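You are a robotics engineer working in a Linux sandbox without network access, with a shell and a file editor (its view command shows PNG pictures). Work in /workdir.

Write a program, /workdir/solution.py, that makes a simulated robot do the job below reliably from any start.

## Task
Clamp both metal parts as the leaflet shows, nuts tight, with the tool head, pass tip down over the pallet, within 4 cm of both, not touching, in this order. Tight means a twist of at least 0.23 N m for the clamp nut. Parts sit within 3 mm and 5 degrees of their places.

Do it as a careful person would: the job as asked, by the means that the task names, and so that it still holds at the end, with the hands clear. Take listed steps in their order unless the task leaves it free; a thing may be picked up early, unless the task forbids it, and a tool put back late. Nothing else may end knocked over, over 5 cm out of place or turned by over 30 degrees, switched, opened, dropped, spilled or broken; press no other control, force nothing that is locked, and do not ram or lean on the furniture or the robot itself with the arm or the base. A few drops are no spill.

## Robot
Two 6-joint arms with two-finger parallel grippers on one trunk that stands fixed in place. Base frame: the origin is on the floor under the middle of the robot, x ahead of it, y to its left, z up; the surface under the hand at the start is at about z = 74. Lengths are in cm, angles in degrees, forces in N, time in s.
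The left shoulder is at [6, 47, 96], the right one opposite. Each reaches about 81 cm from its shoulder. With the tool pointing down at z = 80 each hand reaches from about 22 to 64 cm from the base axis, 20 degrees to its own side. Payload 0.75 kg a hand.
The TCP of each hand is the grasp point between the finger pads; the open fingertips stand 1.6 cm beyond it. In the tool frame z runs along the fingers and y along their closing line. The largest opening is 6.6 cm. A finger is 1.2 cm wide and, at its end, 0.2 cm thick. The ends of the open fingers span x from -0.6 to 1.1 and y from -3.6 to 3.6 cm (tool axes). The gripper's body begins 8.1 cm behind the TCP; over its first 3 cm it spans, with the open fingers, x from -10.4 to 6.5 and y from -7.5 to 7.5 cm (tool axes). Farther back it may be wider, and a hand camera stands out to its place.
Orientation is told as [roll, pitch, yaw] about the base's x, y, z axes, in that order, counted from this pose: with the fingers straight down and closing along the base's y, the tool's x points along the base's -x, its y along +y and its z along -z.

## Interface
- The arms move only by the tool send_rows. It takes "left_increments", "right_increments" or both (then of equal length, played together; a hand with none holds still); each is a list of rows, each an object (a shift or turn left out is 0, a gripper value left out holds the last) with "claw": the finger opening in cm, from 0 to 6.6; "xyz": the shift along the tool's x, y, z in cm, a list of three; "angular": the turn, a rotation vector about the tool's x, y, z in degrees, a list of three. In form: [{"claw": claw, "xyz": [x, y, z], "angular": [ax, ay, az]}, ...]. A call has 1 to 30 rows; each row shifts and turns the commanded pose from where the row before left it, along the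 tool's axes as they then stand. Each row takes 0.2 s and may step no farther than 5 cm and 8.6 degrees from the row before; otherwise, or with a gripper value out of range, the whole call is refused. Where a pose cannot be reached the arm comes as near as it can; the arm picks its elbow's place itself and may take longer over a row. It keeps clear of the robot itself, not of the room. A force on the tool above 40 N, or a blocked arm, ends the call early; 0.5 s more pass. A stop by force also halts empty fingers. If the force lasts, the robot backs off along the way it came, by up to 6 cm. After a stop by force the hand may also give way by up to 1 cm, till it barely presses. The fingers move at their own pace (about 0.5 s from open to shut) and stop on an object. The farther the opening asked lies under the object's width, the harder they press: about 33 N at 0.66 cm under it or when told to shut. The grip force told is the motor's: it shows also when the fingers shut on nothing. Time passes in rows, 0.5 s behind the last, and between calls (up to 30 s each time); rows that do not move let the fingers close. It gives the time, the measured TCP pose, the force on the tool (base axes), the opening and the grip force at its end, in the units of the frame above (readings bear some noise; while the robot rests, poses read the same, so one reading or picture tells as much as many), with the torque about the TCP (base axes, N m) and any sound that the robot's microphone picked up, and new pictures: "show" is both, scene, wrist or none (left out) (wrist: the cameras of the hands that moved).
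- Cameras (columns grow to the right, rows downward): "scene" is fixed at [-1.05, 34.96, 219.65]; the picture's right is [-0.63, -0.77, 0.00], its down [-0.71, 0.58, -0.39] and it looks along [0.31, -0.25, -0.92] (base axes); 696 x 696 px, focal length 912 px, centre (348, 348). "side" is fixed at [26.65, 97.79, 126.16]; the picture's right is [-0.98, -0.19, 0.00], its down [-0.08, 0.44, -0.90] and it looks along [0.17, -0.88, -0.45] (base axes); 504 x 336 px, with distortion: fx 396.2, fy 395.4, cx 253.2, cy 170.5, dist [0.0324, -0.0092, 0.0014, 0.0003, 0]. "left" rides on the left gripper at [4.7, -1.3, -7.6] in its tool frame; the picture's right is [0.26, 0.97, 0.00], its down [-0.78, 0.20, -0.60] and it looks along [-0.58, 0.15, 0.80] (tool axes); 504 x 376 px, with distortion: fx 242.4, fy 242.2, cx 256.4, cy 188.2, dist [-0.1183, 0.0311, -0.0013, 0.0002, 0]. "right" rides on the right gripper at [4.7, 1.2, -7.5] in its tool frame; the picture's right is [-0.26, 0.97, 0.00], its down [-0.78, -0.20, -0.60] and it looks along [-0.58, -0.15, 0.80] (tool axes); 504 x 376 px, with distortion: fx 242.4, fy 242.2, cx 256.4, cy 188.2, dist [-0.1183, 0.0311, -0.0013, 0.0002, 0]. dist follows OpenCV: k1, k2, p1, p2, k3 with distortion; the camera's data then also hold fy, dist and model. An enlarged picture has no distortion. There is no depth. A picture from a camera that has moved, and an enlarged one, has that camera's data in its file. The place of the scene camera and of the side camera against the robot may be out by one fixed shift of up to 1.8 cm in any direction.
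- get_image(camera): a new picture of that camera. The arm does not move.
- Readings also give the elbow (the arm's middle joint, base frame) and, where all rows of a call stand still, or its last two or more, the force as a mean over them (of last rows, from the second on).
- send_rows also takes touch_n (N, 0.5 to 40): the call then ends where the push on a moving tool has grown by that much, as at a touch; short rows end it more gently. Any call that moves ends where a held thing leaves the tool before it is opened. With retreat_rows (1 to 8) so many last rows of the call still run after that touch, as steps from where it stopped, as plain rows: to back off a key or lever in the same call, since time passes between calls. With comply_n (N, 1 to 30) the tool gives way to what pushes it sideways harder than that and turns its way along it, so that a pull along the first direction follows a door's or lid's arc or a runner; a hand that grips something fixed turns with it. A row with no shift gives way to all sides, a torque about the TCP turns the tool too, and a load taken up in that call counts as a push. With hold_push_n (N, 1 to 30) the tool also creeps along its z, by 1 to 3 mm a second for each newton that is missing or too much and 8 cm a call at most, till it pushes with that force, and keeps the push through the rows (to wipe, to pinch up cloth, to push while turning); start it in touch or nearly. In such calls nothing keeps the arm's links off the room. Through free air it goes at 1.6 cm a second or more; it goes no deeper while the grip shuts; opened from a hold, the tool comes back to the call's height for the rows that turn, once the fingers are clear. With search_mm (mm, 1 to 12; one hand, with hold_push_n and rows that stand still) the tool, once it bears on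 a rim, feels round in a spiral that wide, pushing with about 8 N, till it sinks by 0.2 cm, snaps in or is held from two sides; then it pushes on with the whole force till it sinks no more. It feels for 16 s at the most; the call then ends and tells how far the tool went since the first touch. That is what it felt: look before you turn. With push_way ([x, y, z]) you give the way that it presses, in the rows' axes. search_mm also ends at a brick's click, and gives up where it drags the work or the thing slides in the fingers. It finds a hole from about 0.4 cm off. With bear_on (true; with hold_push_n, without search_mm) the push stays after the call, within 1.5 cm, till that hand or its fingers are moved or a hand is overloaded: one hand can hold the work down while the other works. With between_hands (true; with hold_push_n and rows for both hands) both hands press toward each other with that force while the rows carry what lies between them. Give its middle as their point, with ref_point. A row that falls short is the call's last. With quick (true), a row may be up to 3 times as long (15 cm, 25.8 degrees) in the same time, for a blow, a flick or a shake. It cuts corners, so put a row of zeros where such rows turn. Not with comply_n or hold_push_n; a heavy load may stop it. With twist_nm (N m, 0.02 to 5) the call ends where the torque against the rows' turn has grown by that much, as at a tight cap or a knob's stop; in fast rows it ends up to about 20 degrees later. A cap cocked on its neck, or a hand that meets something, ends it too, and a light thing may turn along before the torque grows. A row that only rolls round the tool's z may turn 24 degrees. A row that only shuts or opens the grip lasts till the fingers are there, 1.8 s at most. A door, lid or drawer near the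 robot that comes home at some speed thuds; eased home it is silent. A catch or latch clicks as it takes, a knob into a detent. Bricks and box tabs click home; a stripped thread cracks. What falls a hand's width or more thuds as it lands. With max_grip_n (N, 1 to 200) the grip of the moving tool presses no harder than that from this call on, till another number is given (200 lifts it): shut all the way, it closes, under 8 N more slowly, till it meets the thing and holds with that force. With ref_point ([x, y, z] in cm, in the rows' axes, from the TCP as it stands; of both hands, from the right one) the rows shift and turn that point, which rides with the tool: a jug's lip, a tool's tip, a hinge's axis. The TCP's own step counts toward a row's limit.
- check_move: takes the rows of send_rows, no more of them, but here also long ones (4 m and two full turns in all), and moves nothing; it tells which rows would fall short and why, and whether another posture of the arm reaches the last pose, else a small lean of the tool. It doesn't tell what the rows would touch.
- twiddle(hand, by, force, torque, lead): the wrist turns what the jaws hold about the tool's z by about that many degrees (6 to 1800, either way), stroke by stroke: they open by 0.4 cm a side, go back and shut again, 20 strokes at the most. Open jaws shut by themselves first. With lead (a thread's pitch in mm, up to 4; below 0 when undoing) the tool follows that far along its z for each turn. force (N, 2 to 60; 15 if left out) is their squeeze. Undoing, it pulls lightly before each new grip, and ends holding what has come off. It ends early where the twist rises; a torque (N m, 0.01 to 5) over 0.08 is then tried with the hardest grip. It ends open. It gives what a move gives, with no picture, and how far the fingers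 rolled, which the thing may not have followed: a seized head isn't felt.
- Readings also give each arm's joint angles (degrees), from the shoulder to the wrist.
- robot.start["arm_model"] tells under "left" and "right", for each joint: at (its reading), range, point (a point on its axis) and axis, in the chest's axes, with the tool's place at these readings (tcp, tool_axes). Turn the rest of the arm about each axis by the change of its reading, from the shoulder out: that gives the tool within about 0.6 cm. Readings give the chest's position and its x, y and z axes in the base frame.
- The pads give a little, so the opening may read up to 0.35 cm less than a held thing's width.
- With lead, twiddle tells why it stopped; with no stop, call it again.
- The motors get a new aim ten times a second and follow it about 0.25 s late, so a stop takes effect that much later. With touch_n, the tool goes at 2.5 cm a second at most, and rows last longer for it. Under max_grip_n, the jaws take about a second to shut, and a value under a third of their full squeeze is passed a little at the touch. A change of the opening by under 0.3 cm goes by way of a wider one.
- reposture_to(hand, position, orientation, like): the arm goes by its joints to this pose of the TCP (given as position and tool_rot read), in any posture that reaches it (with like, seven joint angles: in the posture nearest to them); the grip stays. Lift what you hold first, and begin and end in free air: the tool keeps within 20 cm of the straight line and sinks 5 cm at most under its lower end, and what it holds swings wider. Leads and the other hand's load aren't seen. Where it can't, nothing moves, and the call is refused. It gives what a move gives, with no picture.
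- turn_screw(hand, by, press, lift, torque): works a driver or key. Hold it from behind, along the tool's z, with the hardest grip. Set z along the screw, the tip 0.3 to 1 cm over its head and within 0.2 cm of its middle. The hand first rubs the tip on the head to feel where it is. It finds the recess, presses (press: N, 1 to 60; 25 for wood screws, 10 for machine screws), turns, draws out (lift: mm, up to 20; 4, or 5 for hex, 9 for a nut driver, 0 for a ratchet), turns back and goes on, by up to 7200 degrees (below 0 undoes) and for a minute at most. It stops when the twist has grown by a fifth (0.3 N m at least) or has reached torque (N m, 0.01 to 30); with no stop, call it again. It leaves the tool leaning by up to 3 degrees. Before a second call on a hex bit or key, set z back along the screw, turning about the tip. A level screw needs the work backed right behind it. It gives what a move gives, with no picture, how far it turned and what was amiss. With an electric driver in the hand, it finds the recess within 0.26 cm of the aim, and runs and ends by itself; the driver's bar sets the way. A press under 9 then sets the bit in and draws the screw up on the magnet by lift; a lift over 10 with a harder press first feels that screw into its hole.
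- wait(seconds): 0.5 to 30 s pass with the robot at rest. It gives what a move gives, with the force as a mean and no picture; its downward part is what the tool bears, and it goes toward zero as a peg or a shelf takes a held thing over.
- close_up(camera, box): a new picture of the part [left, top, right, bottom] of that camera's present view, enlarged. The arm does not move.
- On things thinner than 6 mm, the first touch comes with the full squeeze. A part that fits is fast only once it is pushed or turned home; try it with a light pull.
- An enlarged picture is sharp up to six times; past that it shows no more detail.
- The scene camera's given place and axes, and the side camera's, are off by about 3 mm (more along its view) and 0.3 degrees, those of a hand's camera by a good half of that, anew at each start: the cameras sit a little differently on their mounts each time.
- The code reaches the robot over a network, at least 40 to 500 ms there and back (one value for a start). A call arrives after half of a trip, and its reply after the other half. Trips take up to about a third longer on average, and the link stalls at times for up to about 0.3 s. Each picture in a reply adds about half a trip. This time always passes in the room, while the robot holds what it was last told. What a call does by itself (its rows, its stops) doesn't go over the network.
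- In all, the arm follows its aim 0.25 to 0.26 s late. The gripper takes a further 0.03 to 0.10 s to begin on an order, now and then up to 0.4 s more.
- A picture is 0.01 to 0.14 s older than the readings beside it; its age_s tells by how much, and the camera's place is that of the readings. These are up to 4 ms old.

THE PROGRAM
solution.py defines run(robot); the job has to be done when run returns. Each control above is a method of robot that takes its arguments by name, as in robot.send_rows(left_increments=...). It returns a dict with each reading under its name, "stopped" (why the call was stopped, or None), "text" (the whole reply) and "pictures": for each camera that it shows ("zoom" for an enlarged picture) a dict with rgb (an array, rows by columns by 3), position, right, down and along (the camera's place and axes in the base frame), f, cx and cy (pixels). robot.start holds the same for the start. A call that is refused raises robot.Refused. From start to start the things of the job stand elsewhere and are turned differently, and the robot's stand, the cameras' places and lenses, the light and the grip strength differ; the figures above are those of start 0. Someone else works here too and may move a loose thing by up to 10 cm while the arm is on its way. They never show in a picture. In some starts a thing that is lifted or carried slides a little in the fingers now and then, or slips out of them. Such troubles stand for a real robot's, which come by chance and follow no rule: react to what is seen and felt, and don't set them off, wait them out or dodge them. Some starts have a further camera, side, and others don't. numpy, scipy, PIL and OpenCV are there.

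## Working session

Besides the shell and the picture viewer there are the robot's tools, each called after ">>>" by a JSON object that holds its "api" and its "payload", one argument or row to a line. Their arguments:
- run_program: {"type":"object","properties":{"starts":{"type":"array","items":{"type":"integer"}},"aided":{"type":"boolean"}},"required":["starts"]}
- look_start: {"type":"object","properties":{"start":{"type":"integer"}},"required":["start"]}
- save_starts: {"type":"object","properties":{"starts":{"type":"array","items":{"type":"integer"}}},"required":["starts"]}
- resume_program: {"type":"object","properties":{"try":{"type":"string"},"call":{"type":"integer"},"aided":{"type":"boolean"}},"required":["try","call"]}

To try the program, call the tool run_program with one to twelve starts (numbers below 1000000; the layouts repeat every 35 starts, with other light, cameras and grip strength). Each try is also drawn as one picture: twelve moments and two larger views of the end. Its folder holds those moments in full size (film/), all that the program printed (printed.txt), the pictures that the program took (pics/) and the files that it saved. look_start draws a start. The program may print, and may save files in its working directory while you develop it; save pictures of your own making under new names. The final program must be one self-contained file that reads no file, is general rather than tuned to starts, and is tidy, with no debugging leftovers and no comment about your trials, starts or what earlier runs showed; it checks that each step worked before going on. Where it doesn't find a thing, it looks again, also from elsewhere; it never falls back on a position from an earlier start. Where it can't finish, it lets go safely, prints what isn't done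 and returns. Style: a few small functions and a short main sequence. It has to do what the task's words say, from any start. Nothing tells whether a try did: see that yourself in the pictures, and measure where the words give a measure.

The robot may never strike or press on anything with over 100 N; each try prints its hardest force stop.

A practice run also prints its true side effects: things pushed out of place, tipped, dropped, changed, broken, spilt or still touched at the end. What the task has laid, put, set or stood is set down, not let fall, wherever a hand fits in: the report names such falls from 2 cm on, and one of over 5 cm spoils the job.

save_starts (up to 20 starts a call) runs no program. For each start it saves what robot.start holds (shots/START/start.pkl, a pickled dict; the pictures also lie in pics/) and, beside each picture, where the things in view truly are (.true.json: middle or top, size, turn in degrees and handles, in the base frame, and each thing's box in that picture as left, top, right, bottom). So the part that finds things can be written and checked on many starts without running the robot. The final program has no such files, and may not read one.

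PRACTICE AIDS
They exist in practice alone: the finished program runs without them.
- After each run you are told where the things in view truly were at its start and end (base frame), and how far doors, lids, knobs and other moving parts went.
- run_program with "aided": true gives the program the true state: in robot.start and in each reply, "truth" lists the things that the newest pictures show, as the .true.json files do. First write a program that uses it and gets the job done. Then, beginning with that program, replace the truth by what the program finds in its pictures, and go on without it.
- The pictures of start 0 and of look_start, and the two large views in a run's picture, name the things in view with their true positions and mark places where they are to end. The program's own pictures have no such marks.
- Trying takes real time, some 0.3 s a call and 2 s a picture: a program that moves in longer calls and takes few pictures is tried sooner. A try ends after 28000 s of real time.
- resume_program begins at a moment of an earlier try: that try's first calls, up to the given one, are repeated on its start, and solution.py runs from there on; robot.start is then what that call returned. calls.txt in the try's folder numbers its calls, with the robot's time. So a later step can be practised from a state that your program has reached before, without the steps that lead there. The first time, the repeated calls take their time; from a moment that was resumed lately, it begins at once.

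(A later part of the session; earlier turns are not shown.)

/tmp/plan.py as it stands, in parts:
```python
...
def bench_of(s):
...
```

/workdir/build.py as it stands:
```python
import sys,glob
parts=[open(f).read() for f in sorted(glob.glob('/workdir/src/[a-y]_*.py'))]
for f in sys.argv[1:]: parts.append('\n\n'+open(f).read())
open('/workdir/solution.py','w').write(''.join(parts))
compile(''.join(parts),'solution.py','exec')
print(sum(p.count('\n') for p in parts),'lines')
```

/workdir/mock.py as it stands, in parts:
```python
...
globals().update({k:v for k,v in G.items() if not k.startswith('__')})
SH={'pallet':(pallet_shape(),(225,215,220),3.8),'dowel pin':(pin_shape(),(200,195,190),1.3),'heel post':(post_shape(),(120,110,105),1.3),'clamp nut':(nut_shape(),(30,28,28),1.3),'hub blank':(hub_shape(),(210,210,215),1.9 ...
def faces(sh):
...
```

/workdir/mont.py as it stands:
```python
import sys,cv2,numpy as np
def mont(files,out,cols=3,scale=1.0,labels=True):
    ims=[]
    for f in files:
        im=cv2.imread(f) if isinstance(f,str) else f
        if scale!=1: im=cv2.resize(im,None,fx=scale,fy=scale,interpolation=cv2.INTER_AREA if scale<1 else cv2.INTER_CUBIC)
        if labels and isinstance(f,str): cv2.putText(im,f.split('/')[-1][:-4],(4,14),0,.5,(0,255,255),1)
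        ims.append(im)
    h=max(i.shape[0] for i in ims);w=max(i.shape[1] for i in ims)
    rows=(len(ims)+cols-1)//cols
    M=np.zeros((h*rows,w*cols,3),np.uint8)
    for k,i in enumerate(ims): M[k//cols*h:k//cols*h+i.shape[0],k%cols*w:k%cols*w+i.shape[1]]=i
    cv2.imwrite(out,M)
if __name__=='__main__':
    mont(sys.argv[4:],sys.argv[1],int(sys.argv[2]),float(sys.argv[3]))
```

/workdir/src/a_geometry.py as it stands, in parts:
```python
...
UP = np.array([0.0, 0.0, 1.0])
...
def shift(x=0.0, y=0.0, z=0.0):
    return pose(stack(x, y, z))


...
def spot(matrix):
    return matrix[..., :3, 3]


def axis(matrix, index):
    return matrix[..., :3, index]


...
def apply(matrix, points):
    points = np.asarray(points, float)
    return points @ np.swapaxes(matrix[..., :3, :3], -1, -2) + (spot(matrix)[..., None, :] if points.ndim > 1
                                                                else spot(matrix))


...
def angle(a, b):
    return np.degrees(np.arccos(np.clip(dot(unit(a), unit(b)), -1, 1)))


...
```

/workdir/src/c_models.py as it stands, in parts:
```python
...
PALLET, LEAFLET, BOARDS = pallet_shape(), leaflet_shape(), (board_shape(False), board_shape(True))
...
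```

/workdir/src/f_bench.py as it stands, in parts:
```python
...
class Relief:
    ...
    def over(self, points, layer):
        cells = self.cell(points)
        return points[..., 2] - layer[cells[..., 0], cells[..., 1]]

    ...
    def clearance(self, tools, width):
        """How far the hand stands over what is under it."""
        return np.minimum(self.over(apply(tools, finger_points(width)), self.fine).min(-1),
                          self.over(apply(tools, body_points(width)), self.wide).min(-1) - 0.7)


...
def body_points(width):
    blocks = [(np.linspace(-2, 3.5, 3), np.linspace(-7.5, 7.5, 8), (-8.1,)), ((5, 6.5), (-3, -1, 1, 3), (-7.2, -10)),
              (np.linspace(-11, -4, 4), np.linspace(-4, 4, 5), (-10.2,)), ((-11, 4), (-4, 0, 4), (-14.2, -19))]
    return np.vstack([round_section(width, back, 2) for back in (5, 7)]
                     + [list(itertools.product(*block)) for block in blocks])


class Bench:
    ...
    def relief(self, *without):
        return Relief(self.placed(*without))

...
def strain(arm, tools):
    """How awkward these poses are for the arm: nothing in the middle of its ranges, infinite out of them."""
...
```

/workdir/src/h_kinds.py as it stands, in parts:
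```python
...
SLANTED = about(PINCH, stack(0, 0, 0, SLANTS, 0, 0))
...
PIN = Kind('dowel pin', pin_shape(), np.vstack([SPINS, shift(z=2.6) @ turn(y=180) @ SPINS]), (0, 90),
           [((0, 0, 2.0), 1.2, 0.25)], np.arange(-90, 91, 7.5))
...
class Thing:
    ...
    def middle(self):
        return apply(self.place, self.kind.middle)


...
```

```bash
cd /workdir; cat src/f_bench.py src/g_pallet.py src/h_kinds.py
```

```text
# ---------------------------------------------------------------- the bench and moving over it

GRID = stack(np.arange(15, 100, 0.5)[:, None], np.arange(-80, 80, 0.5)[None], TABLE + BOARD / 2)


def on_grid(chart, points):
    """The values that a chart of GRID has at these points."""
    cells = np.clip(np.rint(2 * (points - GRID[0, 0])[..., :2]), 0, np.array(chart.shape) - 1).astype(int)
    return chart[cells[..., 0], cells[..., 1]]


class Relief:
    """The height of what stands on the table: finely for the fingers, and with more room for the rest."""
    CORNER, STEP, CELLS = np.array([10.0, -85.0]), 0.25, np.array([380, 680])

    def __init__(self, placed):
        self.height = np.full(self.CELLS, TABLE, np.float32)
        for shape, place in placed:
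            for corners, planes in zip(shape.corners, shape.solids):
                self.add(apply(place, corners), planes @ inverse(place))
        self.fine, self.wide = (cv2.dilate(self.height, cv2.getStructuringElement(cv2.MORPH_ELLIPSE, (n, n)))
                                for n in (3, 11))
        self.sure = cv2.erode(self.height, np.ones((5, 5)))

    def add(self, corners, planes):
        low, high = self.cell(corners.min(0)), self.cell(corners.max(0)) + 1
        xs, ys = (self.CORNER[k] + self.STEP * np.arange(low[k], high[k]) for k in (0, 1))
        rest = stack(xs[:, None], ys[None], 1) @ planes[:, [0, 1, 3]].T - 0.08
        ups = planes[:, 2]
        top = np.min(-rest[..., ups > 0.05] / ups[ups > 0.05], -1, initial=corners[:, 2].max())
        inside = (rest + top[..., None] * ups < 0.01).all(-1)
        patch = self.height[low[0]:high[0], low[1]:high[1]]
        patch[inside] = np.maximum(patch, top)[inside]

    def cell(self, points):
        return np.clip(np.rint((points[..., :2] - self.CORNER) / self.STEP).astype(int), 0, self.CELLS - 1)

    def level(self, point):
        """The height of the table or the board under a point."""
        return min(self.height[tuple(self.cell(point))], TABLE + BOARD)

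    def over(self, points, layer):
        cells = self.cell(points)
        return points[..., 2] - layer[cells[..., 0], cells[..., 1]]

    def settling(self, points):
        """How far these points have to rise so that they neither float nor lie in the ground."""
        ground = np.minimum([self.sure, self.wide], TABLE + DECK)
        return np.clip(0, *(-self.over(points, layer).min() for layer in ground))

    def clearance(self, tools, width):
        """How far the hand stands over what is under it."""
        return np.minimum(self.over(apply(tools, finger_points(width)), self.fine).min(-1),
                          self.over(apply(tools, body_points(width)), self.wide).min(-1) - 0.7)


def round_section(width, back, count):
    corners = finger_section(width, back)
    return np.linspace(corners, np.roll(corners, 1, axis=1), count, endpoint=False).reshape(-1, 3)


def finger_points(width):
    return np.vstack([round_section(width, back, 2 + (back > 2)) for back in (0, 0.5, 1.1, 1.8, 2.6, 3.5)])


def body_points(width):
    blocks = [(np.linspace(-2, 3.5, 3), np.linspace(-7.5, 7.5, 8), (-8.1,)), ((5, 6.5), (-3, -1, 1, 3), (-7.2, -10)),
              (np.linspace(-11, -4, 4), np.linspace(-4, 4, 5), (-10.2,)), ((-11, 4), (-4, 0, 4), (-14.2, -19))]
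    return np.vstack([round_section(width, back, 2) for back in (5, 7)]
                     + [list(itertools.product(*block)) for block in blocks])


class Bench:
    """All that is known: the arms, the pallet's pose, the fixtures as shapes with poses, and the things.

    floor is the fixtures' relief; table and bare chart the table's top and where that was seen bare; misses
    are the tool's poses in which a grasp failed.
    """

    def __init__(self, arms):
        self.arms, self.pallet, self.floor = arms, None, None
        self.fixtures, self.things, self.misses = [], [], []
        self.table, self.bare = np.zeros(GRID.shape[:2], np.uint8), np.zeros(GRID.shape[:2], bool)

    def loose(self, kind=None):
        return [thing for thing in self.things if kind in (None, thing.kind) and thing.place is not None and not thing.fitted]

    def placed(self, *without):
        return self.fixtures + [(thing.kind.shape, thing.place) for thing in self.things
                                if thing not in without and thing.place is not None]

    def blockers(self, margin, *without):
        return [(shape, place, margin) for shape, place in self.placed(*without) if shape is not PLATE]

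    def relief(self, *without):
        return Relief(self.placed(*without))

    def move_pallet(self, place):
        """Take in that the pallet, with all that is fitted to it, stands about there."""
        place = pose((*spot(place)[:2], TABLE)) @ turn(z=heading(axis(place, 0)))
        for thing in self.things:
            if thing.fitted:
                thing.place = place @ inverse(self.pallet) @ thing.place
        self.fixtures = [(PALLET, place)] + self.fixtures[1:]
        self.pallet, self.floor = place, Relief(self.fixtures)


def frame(centre, radius):
    """Points that frame a ball in a picture."""
    return centre + radius * np.vstack([np.eye(3), -np.eye(3)])


def stance(arm, point, lean=0.0, twist=0.0):
    """The tool at a point, pointing down but for its lean away from the shoulder."""
    point = np.asarray(point, float)
    return pose(point) @ turn(z=heading(point - arm.shoulder)) @ turn(y=180 - lean) @ turn(z=twist)


def strain(arm, tools):
    """How awkward these poses are for the arm: nothing in the middle of its ranges, infinite out of them."""
    joints = arm.joints(arm.misreading.reading(tools, 1))
    room = np.minimum(joints - LIMITS[:, 0], LIMITS[:, 1] - joints) / (10, 10, 20, 40, 20, 40)
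    rear = apply(tools, [(0, 0, -WRIST), (-10, 0, -12), (6, 0, -9), (0, -7, -9), (0, 7, -9)])[..., 0].min(-1)
    room = np.concatenate([room, (rear[..., None] - TRUNK) / 3], -1)
    return np.where(room.min(-1) > 0, np.sum(np.maximum(1 - room, 0) ** 2, -1), np.inf)


def line(start, end, step):
    count = int(max(distance(start, end) / step, turn_between(start, end) / (2.2 * step))) + 1
    return blend(start, end, np.arange(1, count + 1) / count)


def raised(tool, height):
    return shift(z=max(0.0, height - tool[2, 3])) @ tool


def way_to(arm, goal, relief, load, width):
    """Readings on the way up, across and down to a goal, no higher than it takes to pass over all there is."""
    start, end = arm.read, arm.misreading.reading(goal)
    lowest = TABLE + 6.5 * (length((spot(end) - spot(start))[:2]) > 6)
    for height in np.arange(min(start[2, 3], end[2, 3]), 118, 1.0):
        first, last = raised(start, height), raised(end, height)
        probe = arm.misreading.true(arm.swing(first, last, 1.5))
        points = apply(probe, np.vstack([finger_points(width), body_points(width), load]))
        if relief.over(points, relief.wide).min() > 1.2 and points[..., 2].min() > lowest:
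            up = [*line(start, first, 3), first] if distance(start, first) > 0.1 else []
            down = [last, *line(last, end, 2.5)] if distance(last, end) > 0.1 else []
            return up, [*arm.swing(first, last), *down]
    raise Failed('there is no free way for the hand')


def travel(arm, goal, relief, load=np.zeros((0, 3)), claw=None):
    """Go to the goal over all that stands on the way, with a load's points in the hand or the fingers set anew."""
    width = arm.width
    for _ in range(3):
        up, onward = way_to(arm, goal, relief, load, max(width, claw or 0))
        if up and claw is not None and abs(claw - arm.width) > 0.2:
            stopped = arm.follow(up) or arm.follow(onward, claw)
        else:
            stopped = arm.follow(up + onward, claw)
        if len(load) and abs(arm.width - width) > 0.45:
            raise Failed('the load slipped out')
        if not stopped:
            return
        easier = stance(arm, arm.shoulder + 45 * unit((spot(arm.read) - arm.shoulder) * (2, 1, 0)))
        arm.follow(line(arm.read, pose(3 * UP + 2 * unit(spot(easier) - spot(arm.read))) @ arm.read, 1.0))
    raise Failed(f'the {arm.side} arm is stopped on its way')


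def glide(arm, goal, step=0.6, claw=None):
    """Go straight to a goal close by."""
    return arm.follow(line(arm.read, arm.misreading.reading(goal), step), claw)


def backed_off(tool, way):
    """The tool moved up by this way, square to the line that the fingers close on."""
    across = axis(tool, 1)
    return pose(way * unit(UP - across * across[2])) @ tool


def settle(arm, goal, point):
    """Come down to a goal in small steps. Tells how far a point of the tool is then from where it should be."""
    glide(arm, backed_off(goal, 0.7))
    for gap in (0.25, 0, 0):
        arm.nudge(backed_off(goal, gap), apply(arm.tool, point))
        miss = apply(arm.tool, point) - apply(goal, point)
        if length(miss[:2]) < 0.07 and miss[2] < 0.12:
            break
    note('settled', miss, turn_of(arm.tool @ inverse(goal)))
    return length(miss)


def park(bench, arm):
    goal = stance(arm, (28, 52 * arm.sign, 100))
    if distance(arm.tool, goal) > 5:
        travel(arm, goal, bench.relief())


def take_turn(bench, arm):
    """Get the other arm out of this one's way."""
    for other in bench.arms:
        if other is not arm and other.tool[1, 3] * other.sign < 42:
            park(bench, other)


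def viewpoint(arm, point, reach, relief, twist=None, lean=None):
    """A pose from which the camera sees the point past the fingers, from this far and as steeply as it can."""
    leans, twists = (grid.ravel() for grid in np.meshgrid(np.arange(-25, 56, 5.0), np.arange(-135, 136, 15.0)))
    ray = arm.mount[:3, :3] @ unit([0, -0.45, 1])
    tools = stance(arm, point, leans, twists) @ pose(-spot(arm.mount) - reach * ray)
    cost = angle(tools[:, :3, :3] @ ray, -UP) / 20 if lean is None else np.abs(leans - lean) / 10
    cost += np.abs(twists - 15 * arm.sign) / 150 if twist is None else np.abs(twists - twist) / 20
    room = relief.over(apply(tools, np.vstack([finger_points(OPEN), body_points(OPEN)])), relief.wide).min(-1)
    cost += strain(arm, tools) + np.where(room > 2, 0, np.inf)
    return tools[cost.argmin()] if np.isfinite(cost.min()) else None


# ---------------------------------------------------------------- finding the pallet and learning the hands

def fit_hand(arm):
    """Learn from a picture of the open fingers how the camera sits on the gripper."""
    shape = hand_shape(arm.width)
    view = arm.look(apply(arm.tool, [(0, -4.6, 1.6), (0, 4.6, 1.6), (2, 0, -1)]))
    view.camera, view.blockers = arm.mount, []
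    best = max((fit(shape, moved_in_view(view, np.eye(4), pixels, False), [view], [0.3] * 3 + [0.05] * 3, view.eye,
                    (8, 8, 6, 6, 4, 3, 2, 2, 1.5)) for _, pixels in best_shifts(shape, np.eye(4), view, 24, 3)),
               key=lambda found: found.support)
    if best.support > 0.6:
        arm.mount = inverse(best.place) @ arm.mount
    return best.support > 0.6


def fit_roughly_known(shape, place, view, spread, reach, reaches=REACHES):
    """Fit a shape that may show up to reach pixels from where it is expected."""
    seen = view.edges(shape, place)[0]
    if len(seen) < 12:
        return Fit(place, 0.0, 0)
    starts = [pixels for _, pixels in best_shifts(shape, place, view, reach, 2)] if reach else [np.zeros(2)]
    middle = pose(apply(place, seen.mean(0)))
    fits = [fit(shape, moved_in_view(view, middle, pixels) @ inverse(middle) @ place, [view], spread, spot(middle), reaches)
            for pixels in starts]
    best = max(fits, key=lambda found: found.support)
    best.pivot = spot(middle)
    return best


def find_pallet(view):
    """The pallet's pose as this view tells it, from its pale deck; None unless its edges agree."""
    grid = stack(np.arange(20, 60, 0.5)[:, None], np.arange(-45, 45, 0.5)[None], TABLE + DECK)
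    pale, seen = view.chart(np.log(view.rgb[..., ::2].min(-1).astype(np.float32) + 10), grid)
    if seen.sum() < 2000:
        return None
    signs = seen * np.tanh((pale - np.percentile(pale[seen], 40) - 0.4) / 0.15)
    place = find_slabs(signs, grid, (38.4, 13), range(0, 180, 3))[0][1] @ shift(z=-DECK)
    worse, better = sorted((fit_roughly_known(PALLET, place @ turn(z=yaw), view, [1.5] * 3 + [3] * 3, 14)
                            for yaw in (0, 180)), key=lambda found: found.support)
    clear = better.support > max(0.6, worse.support + 0.05) and better.count > 250
    return better.place if clear else None


def seek_pallet(view, place):
    """Fit the pallet where it may have been pushed or turned from a pose."""
    shifts = shift(*np.mgrid[-9:9.1:0.3, -9:9.1:0.3, :1].reshape(3, -1))
    starts = sorted((best_move(PALLET, place @ turn(z=yaw), view, shifts) for yaw in range(-14, 15, 2)),
                    key=lambda start: -start[0])
    return max((fit_roughly_known(PALLET, start, view, [1, 1, 0.5, 1, 1, 3], 8) for _, start in starts[:4]),
               key=lambda found: found.support)


def sight_pallet(bench, arm, held=None, points=None):
    """Look at the pallet, and learn how the hand truly lies or that the pallet has moved. False if it isn't seen."""
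    view = arm.look(points, [blocker for blocker in bench.blockers(0.15) if blocker[0] is not PALLET]
                    + ([] if held is None else [(held.kind.shape, arm.tool @ held.grip, 0.25)]))
    spread, depth = arm.misreading.spread(arm.read), view.eye[2] - TABLE - DECK
    off, turned = spread[:3].max(), spread[3:].max()
    off += depth * np.radians(turned)
    found = fit_roughly_known(PALLET, bench.pallet, view, [2 * off] * 3 + [2 * turned] * 3,
                              min(48, max(8, 2.5 * off * view.f / depth)))
    if found.support < 0.55 and points is None:
        found = max(found, seek_pallet(view, bench.pallet), key=lambda found: found.support)
    note('pallet', arm.side, found.support, found.count, spot(found.place) - spot(bench.pallet), turn_of(found.place @ inverse(bench.pallet)), view=view, items=[(PALLET, found.place)])
    if found.support < 0.55 or found.count < 60 or distance(found.place, bench.pallet) > 14:
        return False
    motion = found.place @ inverse(bench.pallet)
    if length((apply(motion, found.pivot) - found.pivot)[:2]) > 0.4 + 2 * off or abs(turn_of(motion)[2]) > 1 + 2 * turned:
        note('PALLET MOVED', off, turned)
        bench.move_pallet(found.place)
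    arm.misreading.learn(arm.read, bench.pallet @ inverse(found.place) @ arm.tool, found.information, found.pivot)
    return True


def locate_pallet(bench):
    for arm, x in itertools.product(bench.arms, (42, 35, 50)):
        take_turn(bench, arm)
        goal = viewpoint(arm, (x, 0, TABLE + DECK), 38, bench.relief(), twist=-40 * arm.sign)
        if goal is None:
            continue
        travel(arm, goal, bench.relief())
        place = find_pallet(arm.look())
        if place is not None:
            bench.move_pallet(place)
            return arm
    raise Failed('the pallet is not to be seen')


def learn_hand(bench, arm):
    """Show the pallet to the hand's camera from several sides."""
    take_turn(bench, arm)
    middle, along = apply(bench.pallet, (0, 0, DECK)), axis(bench.pallet, 0) * np.sign(axis(bench.pallet, 0)[1])
    hand_known, sightings = False, 0
    for out, reach, twist, lean in ((6, 34, -40, 0), (12, 28, 45, -10), (10, 26, -110, 10), (2, 26, -15, 30),
                                    (12, 22, 0, 0)):
        goal = viewpoint(arm, middle + out * arm.sign * along, reach, bench.relief(), twist * arm.sign, lean)
        if goal is not None:
            travel(arm, goal, bench.relief(), claw=OPEN)
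            hand_known = hand_known or fit_hand(arm)
            sightings += hand_known and sight_pallet(bench, arm)
    if sightings < 2:
        raise Failed(f'the {arm.side} camera does not make out the pallet')


# ---------------------------------------------------------------- the loose things and how to hold them

SPINS = turn(z=np.arange(0, 360, 15))
HALF_TURNS = turn(z=np.array([0, 180]))
PINCH = np.array([0.3, 0.0, 1.2])
SLANTS = np.array([0, -8, 8, -16, 16, -24, 24])
SLANTED = about(PINCH, stack(0, 0, 0, SLANTS, 0, 0))


class Kind:
    """A kind of loose thing: its shape, the turns that leave it the same, how it can rest and be held.

    A hold is a point between the fingers, the width there, and how far the fingertips reach past the point;
    the best come first. Each gives a grasp for each lean. A grasp may begin aslant, as the fingers square it.
    """

    def __init__(self, name, shape, symmetries, rests, holds, leans):
        self.name, self.shape, self.symmetries = name, shape, symmetries
        self.round = len(symmetries) >= len(SPINS)
        self.points = np.vstack([shape.points, shape.extent()])[::3]
        low, high = shape.extent().min(0), shape.extent().max(0)
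        self.middle, self.radius = (low + high) / 2, length(shape.extent() - (low + high) / 2).max()
        self.core = self.middle + 0.6 * (self.points - self.middle)
        self.rests = [self.resting(turn(y=tilt)) for tilt in rests]
        self.lies = np.array([turn(z=yaw) @ rest for rest in self.rests for yaw in self.yaws(rest)])
        grasps = [(pose(point) @ turn(y=180 + lean) @ turn(z=flip) @ shift(-PINCH[0], 0, bite - 1.6), width, rank ** 0.7)
                  for rank, (point, width, bite) in enumerate(holds) for lean in leans
                  for flip in ((0,) if len(symmetries) > 1 else (0, 180))]
        grasps = [grasp for grasp in grasps if all(self.fits(grasp[0] @ shift(x), grasp[1] + 0.15) for x in (-0.1, 0.1))]
        self.grasps, self.widths, ranks = (np.array(part) for part in zip(*grasps))
        fitting = [[self.fits(grasp @ slanted, width + 1) for slanted in SLANTED] for grasp, width, _ in grasps]
        self.costs = np.where(fitting, ranks[:, None] + (SLANTS / 10) ** 2, np.inf)

    def fits(self, grasp, opening):
        return self.shape.gap(apply(grasp, np.vstack([finger_points(opening), body_points(opening)]))).min() > 0

    def yaws(self, rest):
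        """The headings, in steps, that make a difference to it as it rests like that."""
        if self.round and abs(rest[2, 2]) > 0.9:
            return [0]
        return range(0, 180 if len(self.symmetries) in (2, 2 * len(SPINS)) else 360, 15)

    def spread(self, place, off):
        """How far it may be from a pose at rest. Only long and lying things rest aslant."""
        return [off, off, 0.08, 0.4, 0.4, 8] if self.radius < 2.5 and abs(place[2, 2]) > 0.9 else [off, off, 0.15, 4, 4, 8]

    def resting(self, turned):
        """The pose, turned like that, with its foot on the level of the origin and its middle over that."""
        middle = apply(turned, self.middle)
        return shift(-middle[0], -middle[1], -apply(turned, self.shape.extent())[:, 2].min()) @ turned


def strap_holds(*places):
    return [((x, 0, z), 2.4, bite) for z, bite in ((0.6, 0.25), (0.9, 0.15)) for x in places]


ANY_LEAN, UPRIGHT = np.arange(-180, 180, 7.5), np.arange(-52.5, 53, 7.5)
PIN = Kind('dowel pin', pin_shape(), np.vstack([SPINS, shift(z=2.6) @ turn(y=180) @ SPINS]), (0, 90),
           [((0, 0, 2.0), 1.2, 0.25)], np.arange(-90, 91, 7.5))
POST = Kind('heel post', post_shape(), SPINS, (0, 90, 180), [((0, 0, 1.9), 2.2, 0.3), ((0, 0, 0.25), 1.0, 0.2)], ANY_LEAN)
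NUT = Kind('clamp nut', nut_shape(), SPINS, (0, 90, 180), [((0, 0, 2.0), 2.8, 0.5), ((0, 0, 0.3), 1.7, 0.3)], ANY_LEAN)
HUB = Kind('hub blank', hub_shape(), SPINS, (0,), [((0, 0, 2.6), 5.2, 0.5)], UPRIGHT)
INSERT = Kind('tread insert', insert_shape(), HALF_TURNS, (0,), [((x, 0, 1.3), 5.4, 0.5) for x in (0, -1, 1)], UPRIGHT)
LONG = Kind('long strap', strap_shape(4.1), np.eye(4)[None], (0,), strap_holds(-0.6, -2.6, 1.1), UPRIGHT)
SHORT = Kind('short strap', strap_shape(2.9), HALF_TURNS, (0,), strap_holds(0, -1.2, 1.2), UPRIGHT)
TOOL = Kind('tool head', tool_shape(), SPINS, (90,), [((0, 0, 8.95), 4.6, 0.8)], ANY_LEAN)
PARTS = (PIN, POST, NUT, HUB, INSERT, LONG, SHORT)
STOCK = {PIN: 2, POST: 2, NUT: 3, HUB: 1, INSERT: 1, LONG: 2, SHORT: 1, TOOL: 1}


@dataclass(eq=False)
class Thing:
    """A thing of the job, and how well it was made out.

    While it is held it has no place but a grip, its pose in the hand, with the fingers' width and the pose that it
    was taken from.
    """
    kind: Kind
    place: np.ndarray
    likeness: float = 1.0
    fitted: bool = False
    grip: np.ndarray = None
    width: float = None
    source: np.ndarray = None

    @property
    def middle(self):
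        return apply(self.place, self.kind.middle)


@dataclass(eq=False)
class Seat:
    """Where a thing belongs, in the pallet's frame, and how far above that it first meets its hole or pin."""
    kind: Kind
    place: np.ndarray
    entry: float


PASS = [shift(x, 0, DECK + PART_HEIGHT + 1.4) for x in (INSERT_MIDDLE, HUB_PIN)]


def seats():
    """The places on the pallet, in the leaflet's order."""
    strap = DECK + LEDGE
    return ([Seat(PIN, shift(x, 0, DECK - 1.4), 1.4) for x in PIN_HOLES]
            + [Seat(INSERT, shift(INSERT_MIDDLE, 0, DECK), 1.2), Seat(HUB, shift(HUB_PIN, 0, DECK), 1.2)]
            + [Seat(POST, shift(x, 0, DECK - 1.2), 1.2) for x in POST_HOLES]
            + [Seat(kind, shift(x, 0, strap) @ turn(z=yaw), STUD_TOP - strap)
               for kind, x, yaw in zip((LONG, SHORT, LONG), STUDS, (0, 0, 180))]
            + [Seat(NUT, shift(x, 0, THREAD_START), STUD_TOP - THREAD_START) for x in STUDS])
```

```bash
cd /workdir; sed -i "s/'hub blank':(hub_shape(),(210,210,215),1.9)/'hub blank':(hub_shape(),(140,140,150),1.9)/; s/'tread insert':(insert_shape(),(205,195,200),1.9)/'tread insert':(insert_shape(),(150,140,145),1.9)/" mock.py; python3 build.py exp/main.py; (time QUICK=1 python3 mock.py 0) 2>&1 | tail -20;  grep -n -E "PLAN|LOWERED|SEATED|PALLET MOVED|MISSED|TROUB|FAIL|NUT|Error" /tmp/mock0/log.txt | cut -c1-200 | head -80; cat /tmp/plan.py
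```

```text
2162 lines
time 951 [('dowel p', -2.8, -0.0, 1.6), ('dowel p', -8.8, -0.0, 1.6), ('tread i', -6.5, 0.0, 3.0), ('hub bla', 7.9, -0.0, 3.0), ('heel po', -16.8, -0.0, 1.8), ('heel po', 16.7, -0.0, 1.8), ('long st', -13.7, 0.0, 4.4), ('long st', 13.7, 0.0, 4.4), ('short s', 2.1, -0.0, 4.4), ('clamp n', 13.7, 0.0, 5.6), ('clamp n', 2.1, -0.1, 5.6), ('clamp n', -13.8, -0.0, 5.6), ('tool he', 33.2, 21.7, 0.7)]

real	0m51.833s
user	0m51.044s
sys	0m0.873s
12:[26 45s] PLAN dowel pin [28.33  4.29 75.30] 1.00 0.01 left 0.00 None
38:[57 82s] LOWERED dowel pin [ 0.01 -0.02 -0.09] [0.29 0.14 0.01] [0.00 0.00 0.00]
43:[62 86s] SEATED dowel pin 0.74 [ 0.08  0.03 -0.16] [-0.29 -2.07  0.45]
45:[62 86s] PLAN dowel pin [41.89 32.27 76.10] 1.00 0.02 left 0.00 None
73:[95 119s] LOWERED dowel pin [-0.03  0.04 -0.07] [ 0.86  0.68 -0.01] [0.00 0.00 0.00]
78:[100 123s] SEATED dowel pin 0.74 [-0.03  0.05 -0.14] [ 1.44  1.54 -0.49]
80:[100 123s] PLAN tread insert [43.01 45.46 76.65] 1.00 0.21 left 0.00 None
105:[129 157s] LOWERED tread insert [ 0.01  0.00 -0.04] [ 0.36 -0.05 -0.03] [0.00 0.00 0.00]
110:[134 161s] SEATED tread insert 0.76 [0.02 0.02 0.02] [-0.01  0.05 -0.09]
112:[134 161s] PLAN hub blank [51.41 34.98 76.65] 1.00 0.63 left 15.00 None
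139:[164 194s] LOWERED hub blank [ 0.01  0.02 -0.09] [0.67 0.48 0.00] [0.00 0.00 0.00]
144:[169 198s] SEATED hub blank 0.35 [ 0.03  0.02 -0.14] [ 0.16  1.01 -0.03]
146:[169 198s] PLAN heel post [55.29 21.65 75.26] 1.00 0.10 left 0.00 None
173:[199 229s] LOWERED heel post [-0.01 -0.01 -0.07] [0.28 0.38 0.07] [0.00 0.00 0.00]
178:[204 233s] SEATED heel post 0.56 [-0.01  0.02 -0.09] [-0.17  0.26 -0.01]
180:[204 233s] PLAN heel post [65.99 32.35 75.26] 1.00 3.60 left 15.00 [31.50 -2.00 74.00]
197:[227 264s] PLAN heel post [31.50 -1.99 75.26] 1.00 0.08 right 0.23 None
224:[258 302s] LOWERED heel post [-0.00 -0.00 -0.11] [-0.44  0.30 -0.04] [0.00 0.00 0.00]
229:[263 307s] SEATED heel post 0.59 [-0.01  0.01 -0.12] [-0.42 -0.24  0.13]
231:[263 307s] PLAN long strap [33.25  6.15 74.60] 1.00 1.14 left 8.00 None
234:[266 317s] PLAN long strap [33.27  6.16 74.64] 0.74 1.18 left 8.35 None
263:[299 348s] LOWERED long strap [ 0.00 -0.02  0.19] [-3.54  1.00 -0.04] [0.00 0.00 0.00]
268:[304 352s] SEATED long strap 0.65 [0.01 0.01 0.62] [-0.57  0.31 -0.18]
273:[307 354s] SEATED long strap 0.69 [0.06 0.18 0.12] [-1.59 -0.94 -0.12]
275:[307 354s] PLAN short strap [ 30.57 -46.03  74.60] 1.00 1.25 right 15.00 None
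305:[342 394s] LOWERED short strap [-0.00 -0.01 -0.06] [-1.01  0.70  0.15] [0.00 0.00 0.00]
310:[347 398s] SEATED short strap 0.73 [-0.03 -0.01 -0.00] [-0.07 -0.76  0.21]
312:[347 398s] PLAN long strap [ 46.29 -44.47  74.60] 1.00 0.20 right 0.00 None
342:[382 438s] LOWERED long strap [ 0.00 -0.00 -0.06] [-0.90  1.02 -0.04] [0.00 0.00 0.00]
347:[387 442s] SEATED long strap 0.69 [-0.07 -0.02  0.07] [ 0.76  0.39 -0.02]
349:[387 442s] PLAN clamp nut [ 34.63 -17.96  76.08] 1.00 3.02 right 0.00 [31.50  0.00 74.00]
365:[410 469s] PLAN clamp nut [31.51  0.00 75.28] 1.00 0.01 left 0.33 None
391:[441 507s] LOWERED clamp nut [-0.00  0.01 -0.00] [ 0.99  1.03 -0.06] [0.00 0.00 0.00]
396:[446 511s] SEATED clamp nut 0.67 [ 0.01  0.02 -0.01] [-0.94  1.23 -0.17]
413:[484 583s] NUT 0.63 [ 0.00  0.01 -0.01] #173
415:[484 583s] PLAN clamp nut [ 50.00 -21.60  76.08] 1.00 0.90 right 15.00 None
441:[515 619s] LOWERED clamp nut [-0.00  0.00 -0.02] [-0.84  0.77 -0.01] [0.00 0.00 0.00]
446:[520 623s] SEATED clamp nut 0.63 [-0.02  0.01 -0.04] [-0.58 -0.95  0.03]
463:[559 704s] NUT 0.64 [-0.04  0.02 -0.00] #191
465:[559 704s] PLAN clamp nut [ 29.68 -23.12  76.08] 1.00 0.01 right 0.00 None
491:[590 740s] LOWERED clamp nut [ 0.02 -0.04 -0.02] [-1.18  0.64  0.17] [0.00 0.00 0.00]
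496:[595 744s] SEATED clamp nut 0.68 [-0.00  0.05 -0.05] [-0.41 -1.17 -0.22]
513:[633 815s] NUT 0.63 [ 0.01 -0.00 -0.06] #209
515:[633 815s] PLAN tool head [ 68.20 -34.81  76.04] 1.00 10.10 right 23.77 [ 30.50 -18.30  76.30]
529:[654 845s] PLAN tool head [ 30.52 -11.03  76.27] 1.00 4.83 left 29.58 None
566:[702 908s] PLAN tool head [ 30.38 -10.96  76.33] 1.00 2.22 right 6.45 None
from dev import *
load()
import time,os,sys
K={k.name:k for k in STOCK}
class R: pass
def bench_of(s):
    r=R();r.start=pickle.load(open(f'shots/{s}/start.pkl','rb'))
    bench=Bench([Arm(r,'left'),Arm(r,'right')]);T=truth_of(s)
    pal=[o for o in T if o['name']=='pallet'][0];P=pose((*pal['centre'][:2],74))@turn(z=pal['yaw']);bench.pallet=P;bench.fixtures=[(PALLET,P)]
    edge=29.5 if pal['centre'][0]>46 else 24.5 if pal['centre'][0]>38.5 else 19.5
    leaf=shift(edge+39.5,pal['centre'][1],74);seen=[]
    if os.path.exists(f'runs/999_start{s}/bench.pkl'):
        B=pickle.load(open(f'runs/999_start{s}/bench.pkl','rb'));D=P@inverse(B['pallet']);leaf=D@[p for i,p in B['fixtures'] if i==1][0];seen=[(n,D@p) for n,p,l in B['things']]
    bench.fixtures.append((LEAFLET,leaf))
    for o in T:
        if o['name'] in K:
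            k=K[o['name']];tilt=o['tilt'] if o['tilt']>45 else 0
            p=pose(o['centre'])@turn(z=o['yaw']+90*(45<tilt<135))@turn(y=tilt)@pose(-k.middle)
            for n,q in seen:
                if n==k.name and (45<tilt<135 or not k.round) and length(apply(q,k.middle)-o['centre'])<1.5: p=q
            bench.things.append(Thing(k,p))
        elif 'board' in o['name']:
            p=pose((*o['centre'][:2],74))@turn(z=o['yaw']);bench.fixtures+=[(PLATE,p),(BOARDS[o['name'][0]=='c'],p)]
    bench.table[:]=(GRID[...,0]>edge)&(abs(GRID[...,1])<66);bench.bare=bench.table>0;bench.floor=Relief(bench.fixtures)
    return bench
def job(s):
    bench=bench_of(s);out=[];t0=time.time()
    for seat in seats()+[None]:
        kind=seat.kind if seat else TOOL;goal=seat_goal(bench,seat) if seat else pass_goal(bench);txt=''
        for n in range(5):
            if not bench.loose(kind): txt+='none';break
            m,t=min(((plan_move(bench,t,goal),t) for t in bench.loose(kind)),key=lambda p:p[0].cost)
            if not np.isfinite(m.cost): txt+=f'INF{t.middle[:2].round().astype(int).tolist()}({taking_costs(bench,t,bench.relief(t))[0].min():.0f},{leaving_costs(bench,kind,goal,bench.relief(t)).min():.0f})';m.stopover=None
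            elif n==0: txt+=f'{m.cost:.0f}'
            if m.stopover is None:
                if seat: t.place,t.fitted=goal.places[0],True
                break
            t.place=m.stopover;txt+='+'
        out.append(kind.name.split()[-1][:3]+':'+txt)
    print(s,' '.join(out),f'{time.time()-t0:.0f}s',flush=True)
if __name__!='lib':
  ids=list(map(int,os.environ['S'].split())) if 'S' in os.environ else list(range(20))
  if os.fork():
    for s in ids[::2]: job(s)
    os.wait()
  else:
    for s in ids[1::2]: job(s)
    os._exit(0)
```

```bash
cd /workdir; sed -n 80,111p /tmp/mock0/log.txt | grep -v low | cut -c1-200; python3 mont.py view/a.png 3 1 /tmp/mock0/dbg/04{0,2,3,7}.jpg /tmp/mock0/dbg/05{1,2}.jpg
```

```text
[100 123s] PLAN tread insert [43.01 45.46 76.65] 1.00 0.21 left 0.00 None
[102 128s] thing tread insert 0.78 118 [-0.03  0.02 -0.10] [-0.22  0.46  0.06] #41
[104 130s] thing tread insert 0.79 112 [ 0.01 -0.00  0.00] [ 0.00 -0.10  0.02] #42
[107 134s] settled [-0.00 -0.00  0.01] [-0.04  0.04 -0.02]
[108 135s] gripped 5.18 5.40 33.00
[110 137s] held tread insert 0.78 0.74 78 [-0.48 -0.02 -0.00] [ 0.19 -0.24  0.03] #43
[112 144s] held tread insert 0.74 0.63 78 [0.00 0.00 0.02] [-0.02  0.05 -0.01] #44
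[113 144s] pallet left 0.82 226 [-0.03  0.22  0.03] [-0.19  0.13  0.01] #45
[115 146s] held tread insert 0.75 0.75 78 [0.00 0.00 0.00] [ 0.07  0.06 -0.01] #46
[116 146s] pallet left 0.73 297 [-0.01  0.06 -0.01] [-0.07  0.09 -0.05] #47
[116 146s] lined [ 0.02 -0.02  2.81] [ 0.18 -0.05  0.06]
[118 148s] held tread insert 0.73 0.72 78 [-0.00 -0.00 -0.00] [ 0.01 -0.02  0.00] #48
[119 148s] pallet left 0.74 301 [-0.00  0.02 -0.01] [-0.05 -0.08  0.02] #49
[119 148s] lined [ 0.01 -0.00  2.01] [-0.01  0.03 -0.07]
[129 157s] held tread insert 0.78 0.78 78 [0.00 0.00 0.02] [-0.53  0.02 -0.01] #50
[129 157s] LOWERED tread insert [ 0.01  0.00 -0.04] [ 0.36 -0.05 -0.03] [0.00 0.00 0.00]
[133 161s] pallet left 0.71 217 [ 0.01 -0.05 -0.02] [-0.02  0.00  0.01] #51
[134 161s] thing tread insert 0.76 124 [ 0.02 -0.02  0.02] [ 0.05  0.01 -0.09] #52
[134 161s] thing tread insert 0.76 122 [ 0.01  0.03 -0.57] [-0.38  0.12 -0.12] #53
[134 161s] thing tread insert 0.50 117 [-0.34  0.10 -0.10] [ 0.76 -0.18 -0.03] #54
[134 161s] SEATED tread insert 0.76 [0.02 0.02 0.02] [-0.01  0.05 -0.09]
[134 161s] SAVED
```

View /workdir/view/a.png

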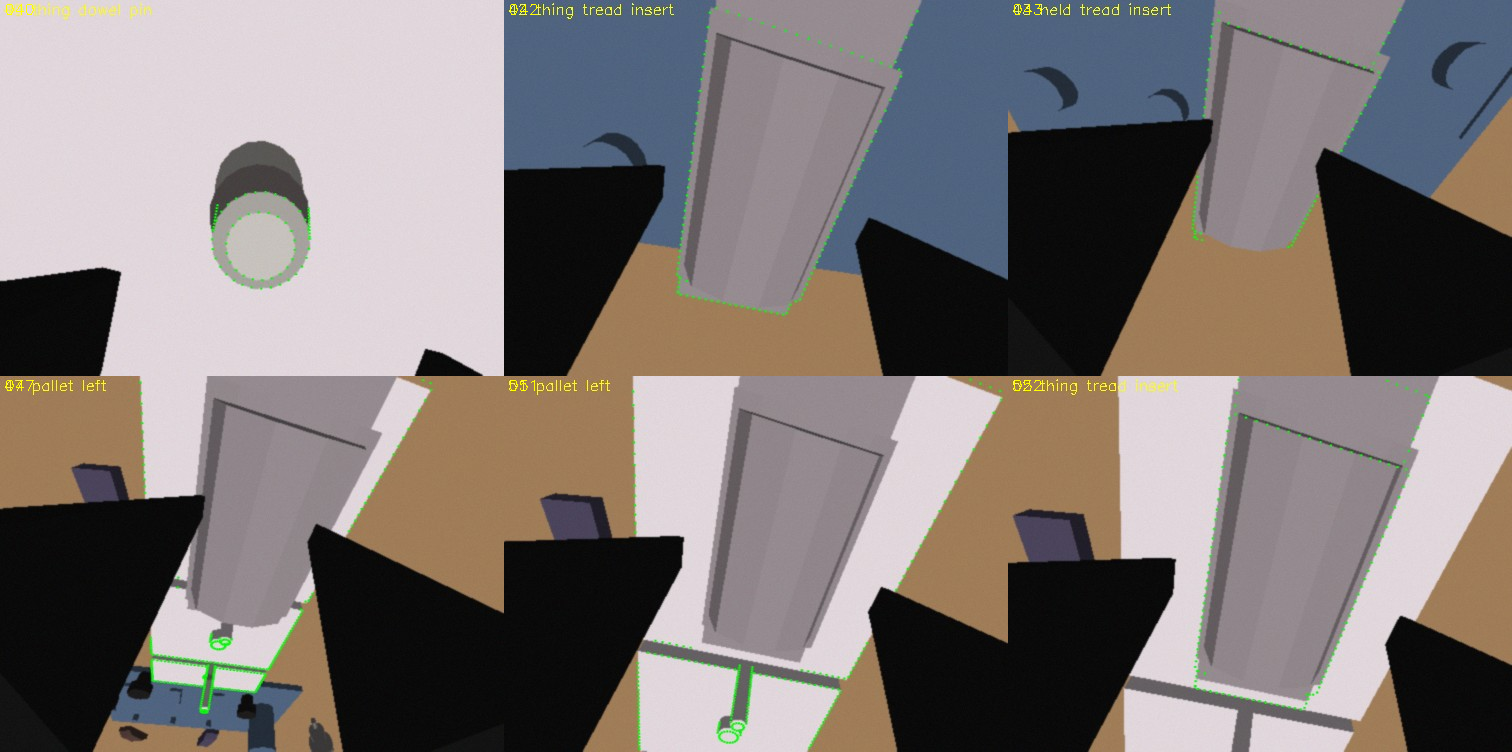

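```bash
cd /workdir; cat > /tmp/x.py <<'E'
__name__='lib'
exec(open('/tmp/plan.py').read())
b=bench_of(1)
print(spot(b.pallet),[spot(p) for s,p in b.fixtures if s is LEAFLET])
for t in b.things: print(t.kind.name,t.middle.round(1))
t=[t for t in b.things if t.kind is PIN and t.middle[0]>55][0]
rel=b.relief(t);k=PIN
tools=(t.place@k.symmetries@k.grasps[:,None,None]@SLANTED[:,None]).reshape(-1,4,4)
arm=b.arms[0]
st=np.maximum(strain(arm,tools),strain(arm,shift(z=4)@tools))
lean,slant=angle(axis(tools,2),-UP),np.abs(90-angle(axis(tools,1),UP))
ok=np.isfinite(st)&(lean<56)&(slant<36)
print(ok.sum(),lean[ok].min())
room=rel.over(apply(tools[ok],body_points(1.2)),rel.wide).min(-1)
tight=rel.clearance(tools[ok],1.8)
print(np.sort(room)[-10:],np.sort(tight)[-10:])
i=np.argsort(-np.minimum(room,tight))[:10]
print(np.c_[room[i],tight[i],lean[ok][i],slant[ok][i],st[ok][i]].round(2))
E
python3 - < /tmp/x.py; ls shots/1/pics
```

```text
1 pin:0 pin:INF[61, 21](inf,0) ins:0 bla:1 pos:0 pos:4+ str:4 str:2 str:3 nut:2 nut:0 nut:0 hea:5 3s
0 pin:0 pin:0 ins:0 bla:1 pos:0 pos:4+ str:1 str:1 str:0 nut:3+ nut:1 nut:0 hea:10+ 5s
3 pin:0 pin:2 ins:1 bla:10+ pos:0 pos:3+ str:1 str:0 str:0 nut:1 nut:0 nut:0 hea:7 2s
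2 pin:0 pin:0 ins:1 bla:0 pos:1 pos:0 str:0 str:2 str:6+ nut:0 nut:2 nut:4+ hea:5 3s
4 pin:0 pin:0 ins:0 bla:1 pos:0 pos:3+ str:0 str:1 str:1 nut:3+ nut:1 nut:1 hea:13+ 5s
6 pin:0 pin:1 ins:2 bla:3+ pos:0 pos:6+ str:2 str:1 str:0 nut:1 nut:0 nut:15+ hea:6 9s
5 pin:0 pin:0 ins:0 bla:1 pos:0 pos:9+ str:4+ str:8 str:1 nut:3+ nut:1 nut:16+ hea:5 18s
8 pin:0 pin:0 ins:0 bla:2 pos:0 pos:3+ str:3+ str:0 str:0 nut:3+ nut:0 nut:0 hea:5 5s
7 pin:0 pin:2 ins:1 bla:3+ pos:0 pos:4+ str:3+ str:0 str:3 nut:2 nut:0 nut:2 hea:13+ 5s
10 pin:0 pin:0 ins:0 bla:5 pos:0 pos:3+ str:4+ str:6 str:4 nut:2 nut:0 nut:1 hea:6 5s
12 pin:0 pin:1 ins:1 bla:3+ pos:1 pos:3 str:1 str:1 str:0 nut:1 nut:0 nut:0 hea:4 2s
9 pin:0 pin:8+ ins:0 bla:3+ pos:0 pos:8+ str:3+ str:0 str:5 nut:2 nut:0 nut:0 hea:13+ 5s
14 pin:0 pin:0 ins:0 bla:0 pos:0 pos:3+ str:0 str:14+ str:1 nut:0 nut:3 nut:4 hea:4 3s
11 pin:0 pin:0 ins:0 bla:1 pos:0 pos:3+ str:3+ str:1 str:0 nut:3+ nut:1 nut:0 hea:4 5s
16 pin:0 pin:0 ins:0 bla:2 pos:0 pos:3+ str:3+ str:8+ str:1 nut:3+ nut:2 nut:0 hea:5 5s
13 pin:0 pin:1 ins:1 bla:3+ pos:0 pos:3+ str:3+ str:6 str:0 nut:3+ nut:1 nut:2 hea:10+ 5s
18 pin:0 pin:3 ins:0 bla:3+ pos:0 pos:4+ str:3+ str:1 str:3 nut:3+ nut:1 nut:1 hea:9 5s
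15 pin:0 pin:0 ins:0 bla:3 pos:0 pos:3+ str:3+ str:8 str:2 nut:3+ nut:0 nut:0 hea:4 5s
17 pin:0 pin:17 ins:0 bla:4 pos:0 pos:3+ str:4+ str:2 str:6 nut:0 nut:1 nut:1 hea:9 4s
19 pin:1 pin:11 ins:5 bla:7+ pos:1 pos:1 str:5+ str:2 str:0 nut:1 nut:0 nut:0 hea:9+ 4s
[35.  -0.5 74. ] [array([59. , -0.5, 74. ])]
dowel pin [50.  38.1 76.1]
dowel pin [61.3 21.1 75.3]
tread insert [49.1 10.6 75.9]
hub blank [68.6 34.4 75.9]
heel post [50.  20.7 75.3]
heel post [46.4 45.8 75.3]
long strap [ 36.6 -44.1  74.6]
long strap [ 57.5 -16.2  74.6]
short strap [51.  -1.  74.6]
clamp nut [ 51.7 -25.2  76.1]
clamp nut [ 44.8 -45.9  75.3]
clamp nut [ 30.5 -23.5  76.1]
tool head [ 39.5 -24.9  77.1]
846 7.4999999999999645
[3.59503585 3.59503585 3.59503585 3.59503585 3.59503585 3.64883881
 3.75090246 3.75090246 3.75090246 3.75090246] [-1.38213695 -1.38213695 -1.3712     -1.36482281 -1.34034812 -1.32138977
 -1.32138977 -1.28520969 -1.28520969 -1.14142807]
[[ 1.180e+00 -1.140e+00  5.293e+01  4.860e+00  0.000e+00]
 [-6.000e-02 -1.290e+00  4.976e+01  1.671e+01  3.000e-02]
 [-4.700e-01 -1.290e+00  4.976e+01  1.671e+01  3.000e-02]
 [ 1.290e+00 -1.320e+00  4.355e+01  1.883e+01  6.000e-02]
 [ 7.400e-01 -1.320e+00  4.355e+01  1.883e+01  8.000e-02]
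 [ 7.800e-01 -1.340e+00  5.418e+01  9.660e+00  0.000e+00]
 [ 1.950e+00 -1.360e+00  3.771e+01  2.062e+01  2.300e-01]
 [ 7.700e-01 -1.370e+00  5.293e+01  4.860e+00  0.000e+00]
 [ 2.050e+00 -1.380e+00  4.718e+01  1.124e+01  0.000e+00]
 [ 2.800e-01 -1.380e+00  4.718e+01  1.124e+01  0.000e+00]]
000_left.json
000_left.png
000_left.true.json
000_right.json
000_right.png
000_right.true.json
000_scene.json
000_scene.png
000_scene.true.json
000_side.json
000_side.png
000_side.true.json
```

```bash
cd /workdir; ls runs | tr '\n' ' '; grep -n -i -E "leaflet|STOCK" runs/012_start1/log.txt | cut -c1-700 | head; python3 mont.py view/a.png 2 1 shots/1/pics/000_scene.png shots/17/pics/000_scene.png
```

```text
001_start0 003_start0 004_start10 004_start14 004_start16 004_start17 004_start5 004_start9 005_start0 005_start13 005_start2 007_start0 007_start14 007_start17 007_start2 007_start5 007_start9 008_start0 008_start14 009_start0 009_start1 009_start3 010_start1 011_start10 011_start12 011_start15 011_start17 011_start19 011_start2 011_start5 011_start6 011_start7 011_start9 012_start0 012_start1 012_start15 012_start17 012_start3 012_start5 012_start7 012_start9 999_start10 999_start15 999_start17 999_start19 999_start2 999_start5 999_start6 999_start7 999_start9 22:[46 65s] leaflet 0.61 [73.50 -4.50 74.40] [63.61 -5.03 74.00] 0.99 0.98
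82:[132 153s] STOCK short strap[51.1 -0.9 74.7]/1/0.59 long strap[ 57.5 -16.2  74.6]/0/0.61 clamp nut[ 51.6 -25.1  76.1]/0/0.75 tool head[ 39.4 -24.8  77. ]/93/0.93 clamp nut[ 30.4 -23.4  76.1]/0/0.64 long strap[ 36.5 -43.8  74.8]/3/0.59 clamp nut[ 44.8 -45.5  75.3]/0/0.68 heel post[50.  20.8 75.3]/0/0.75 dowel pin[61.3 21.3 75.3]/0/0.93 hub blank[68.5 34.6 75.9]/1/0.56 tread insert[48.9 10.6 76.1]/4/0.63 dowel pin[49.9 37.9 76.1]/0/0.63 heel post[46.4 45.8 75.3]/0/0.84
```

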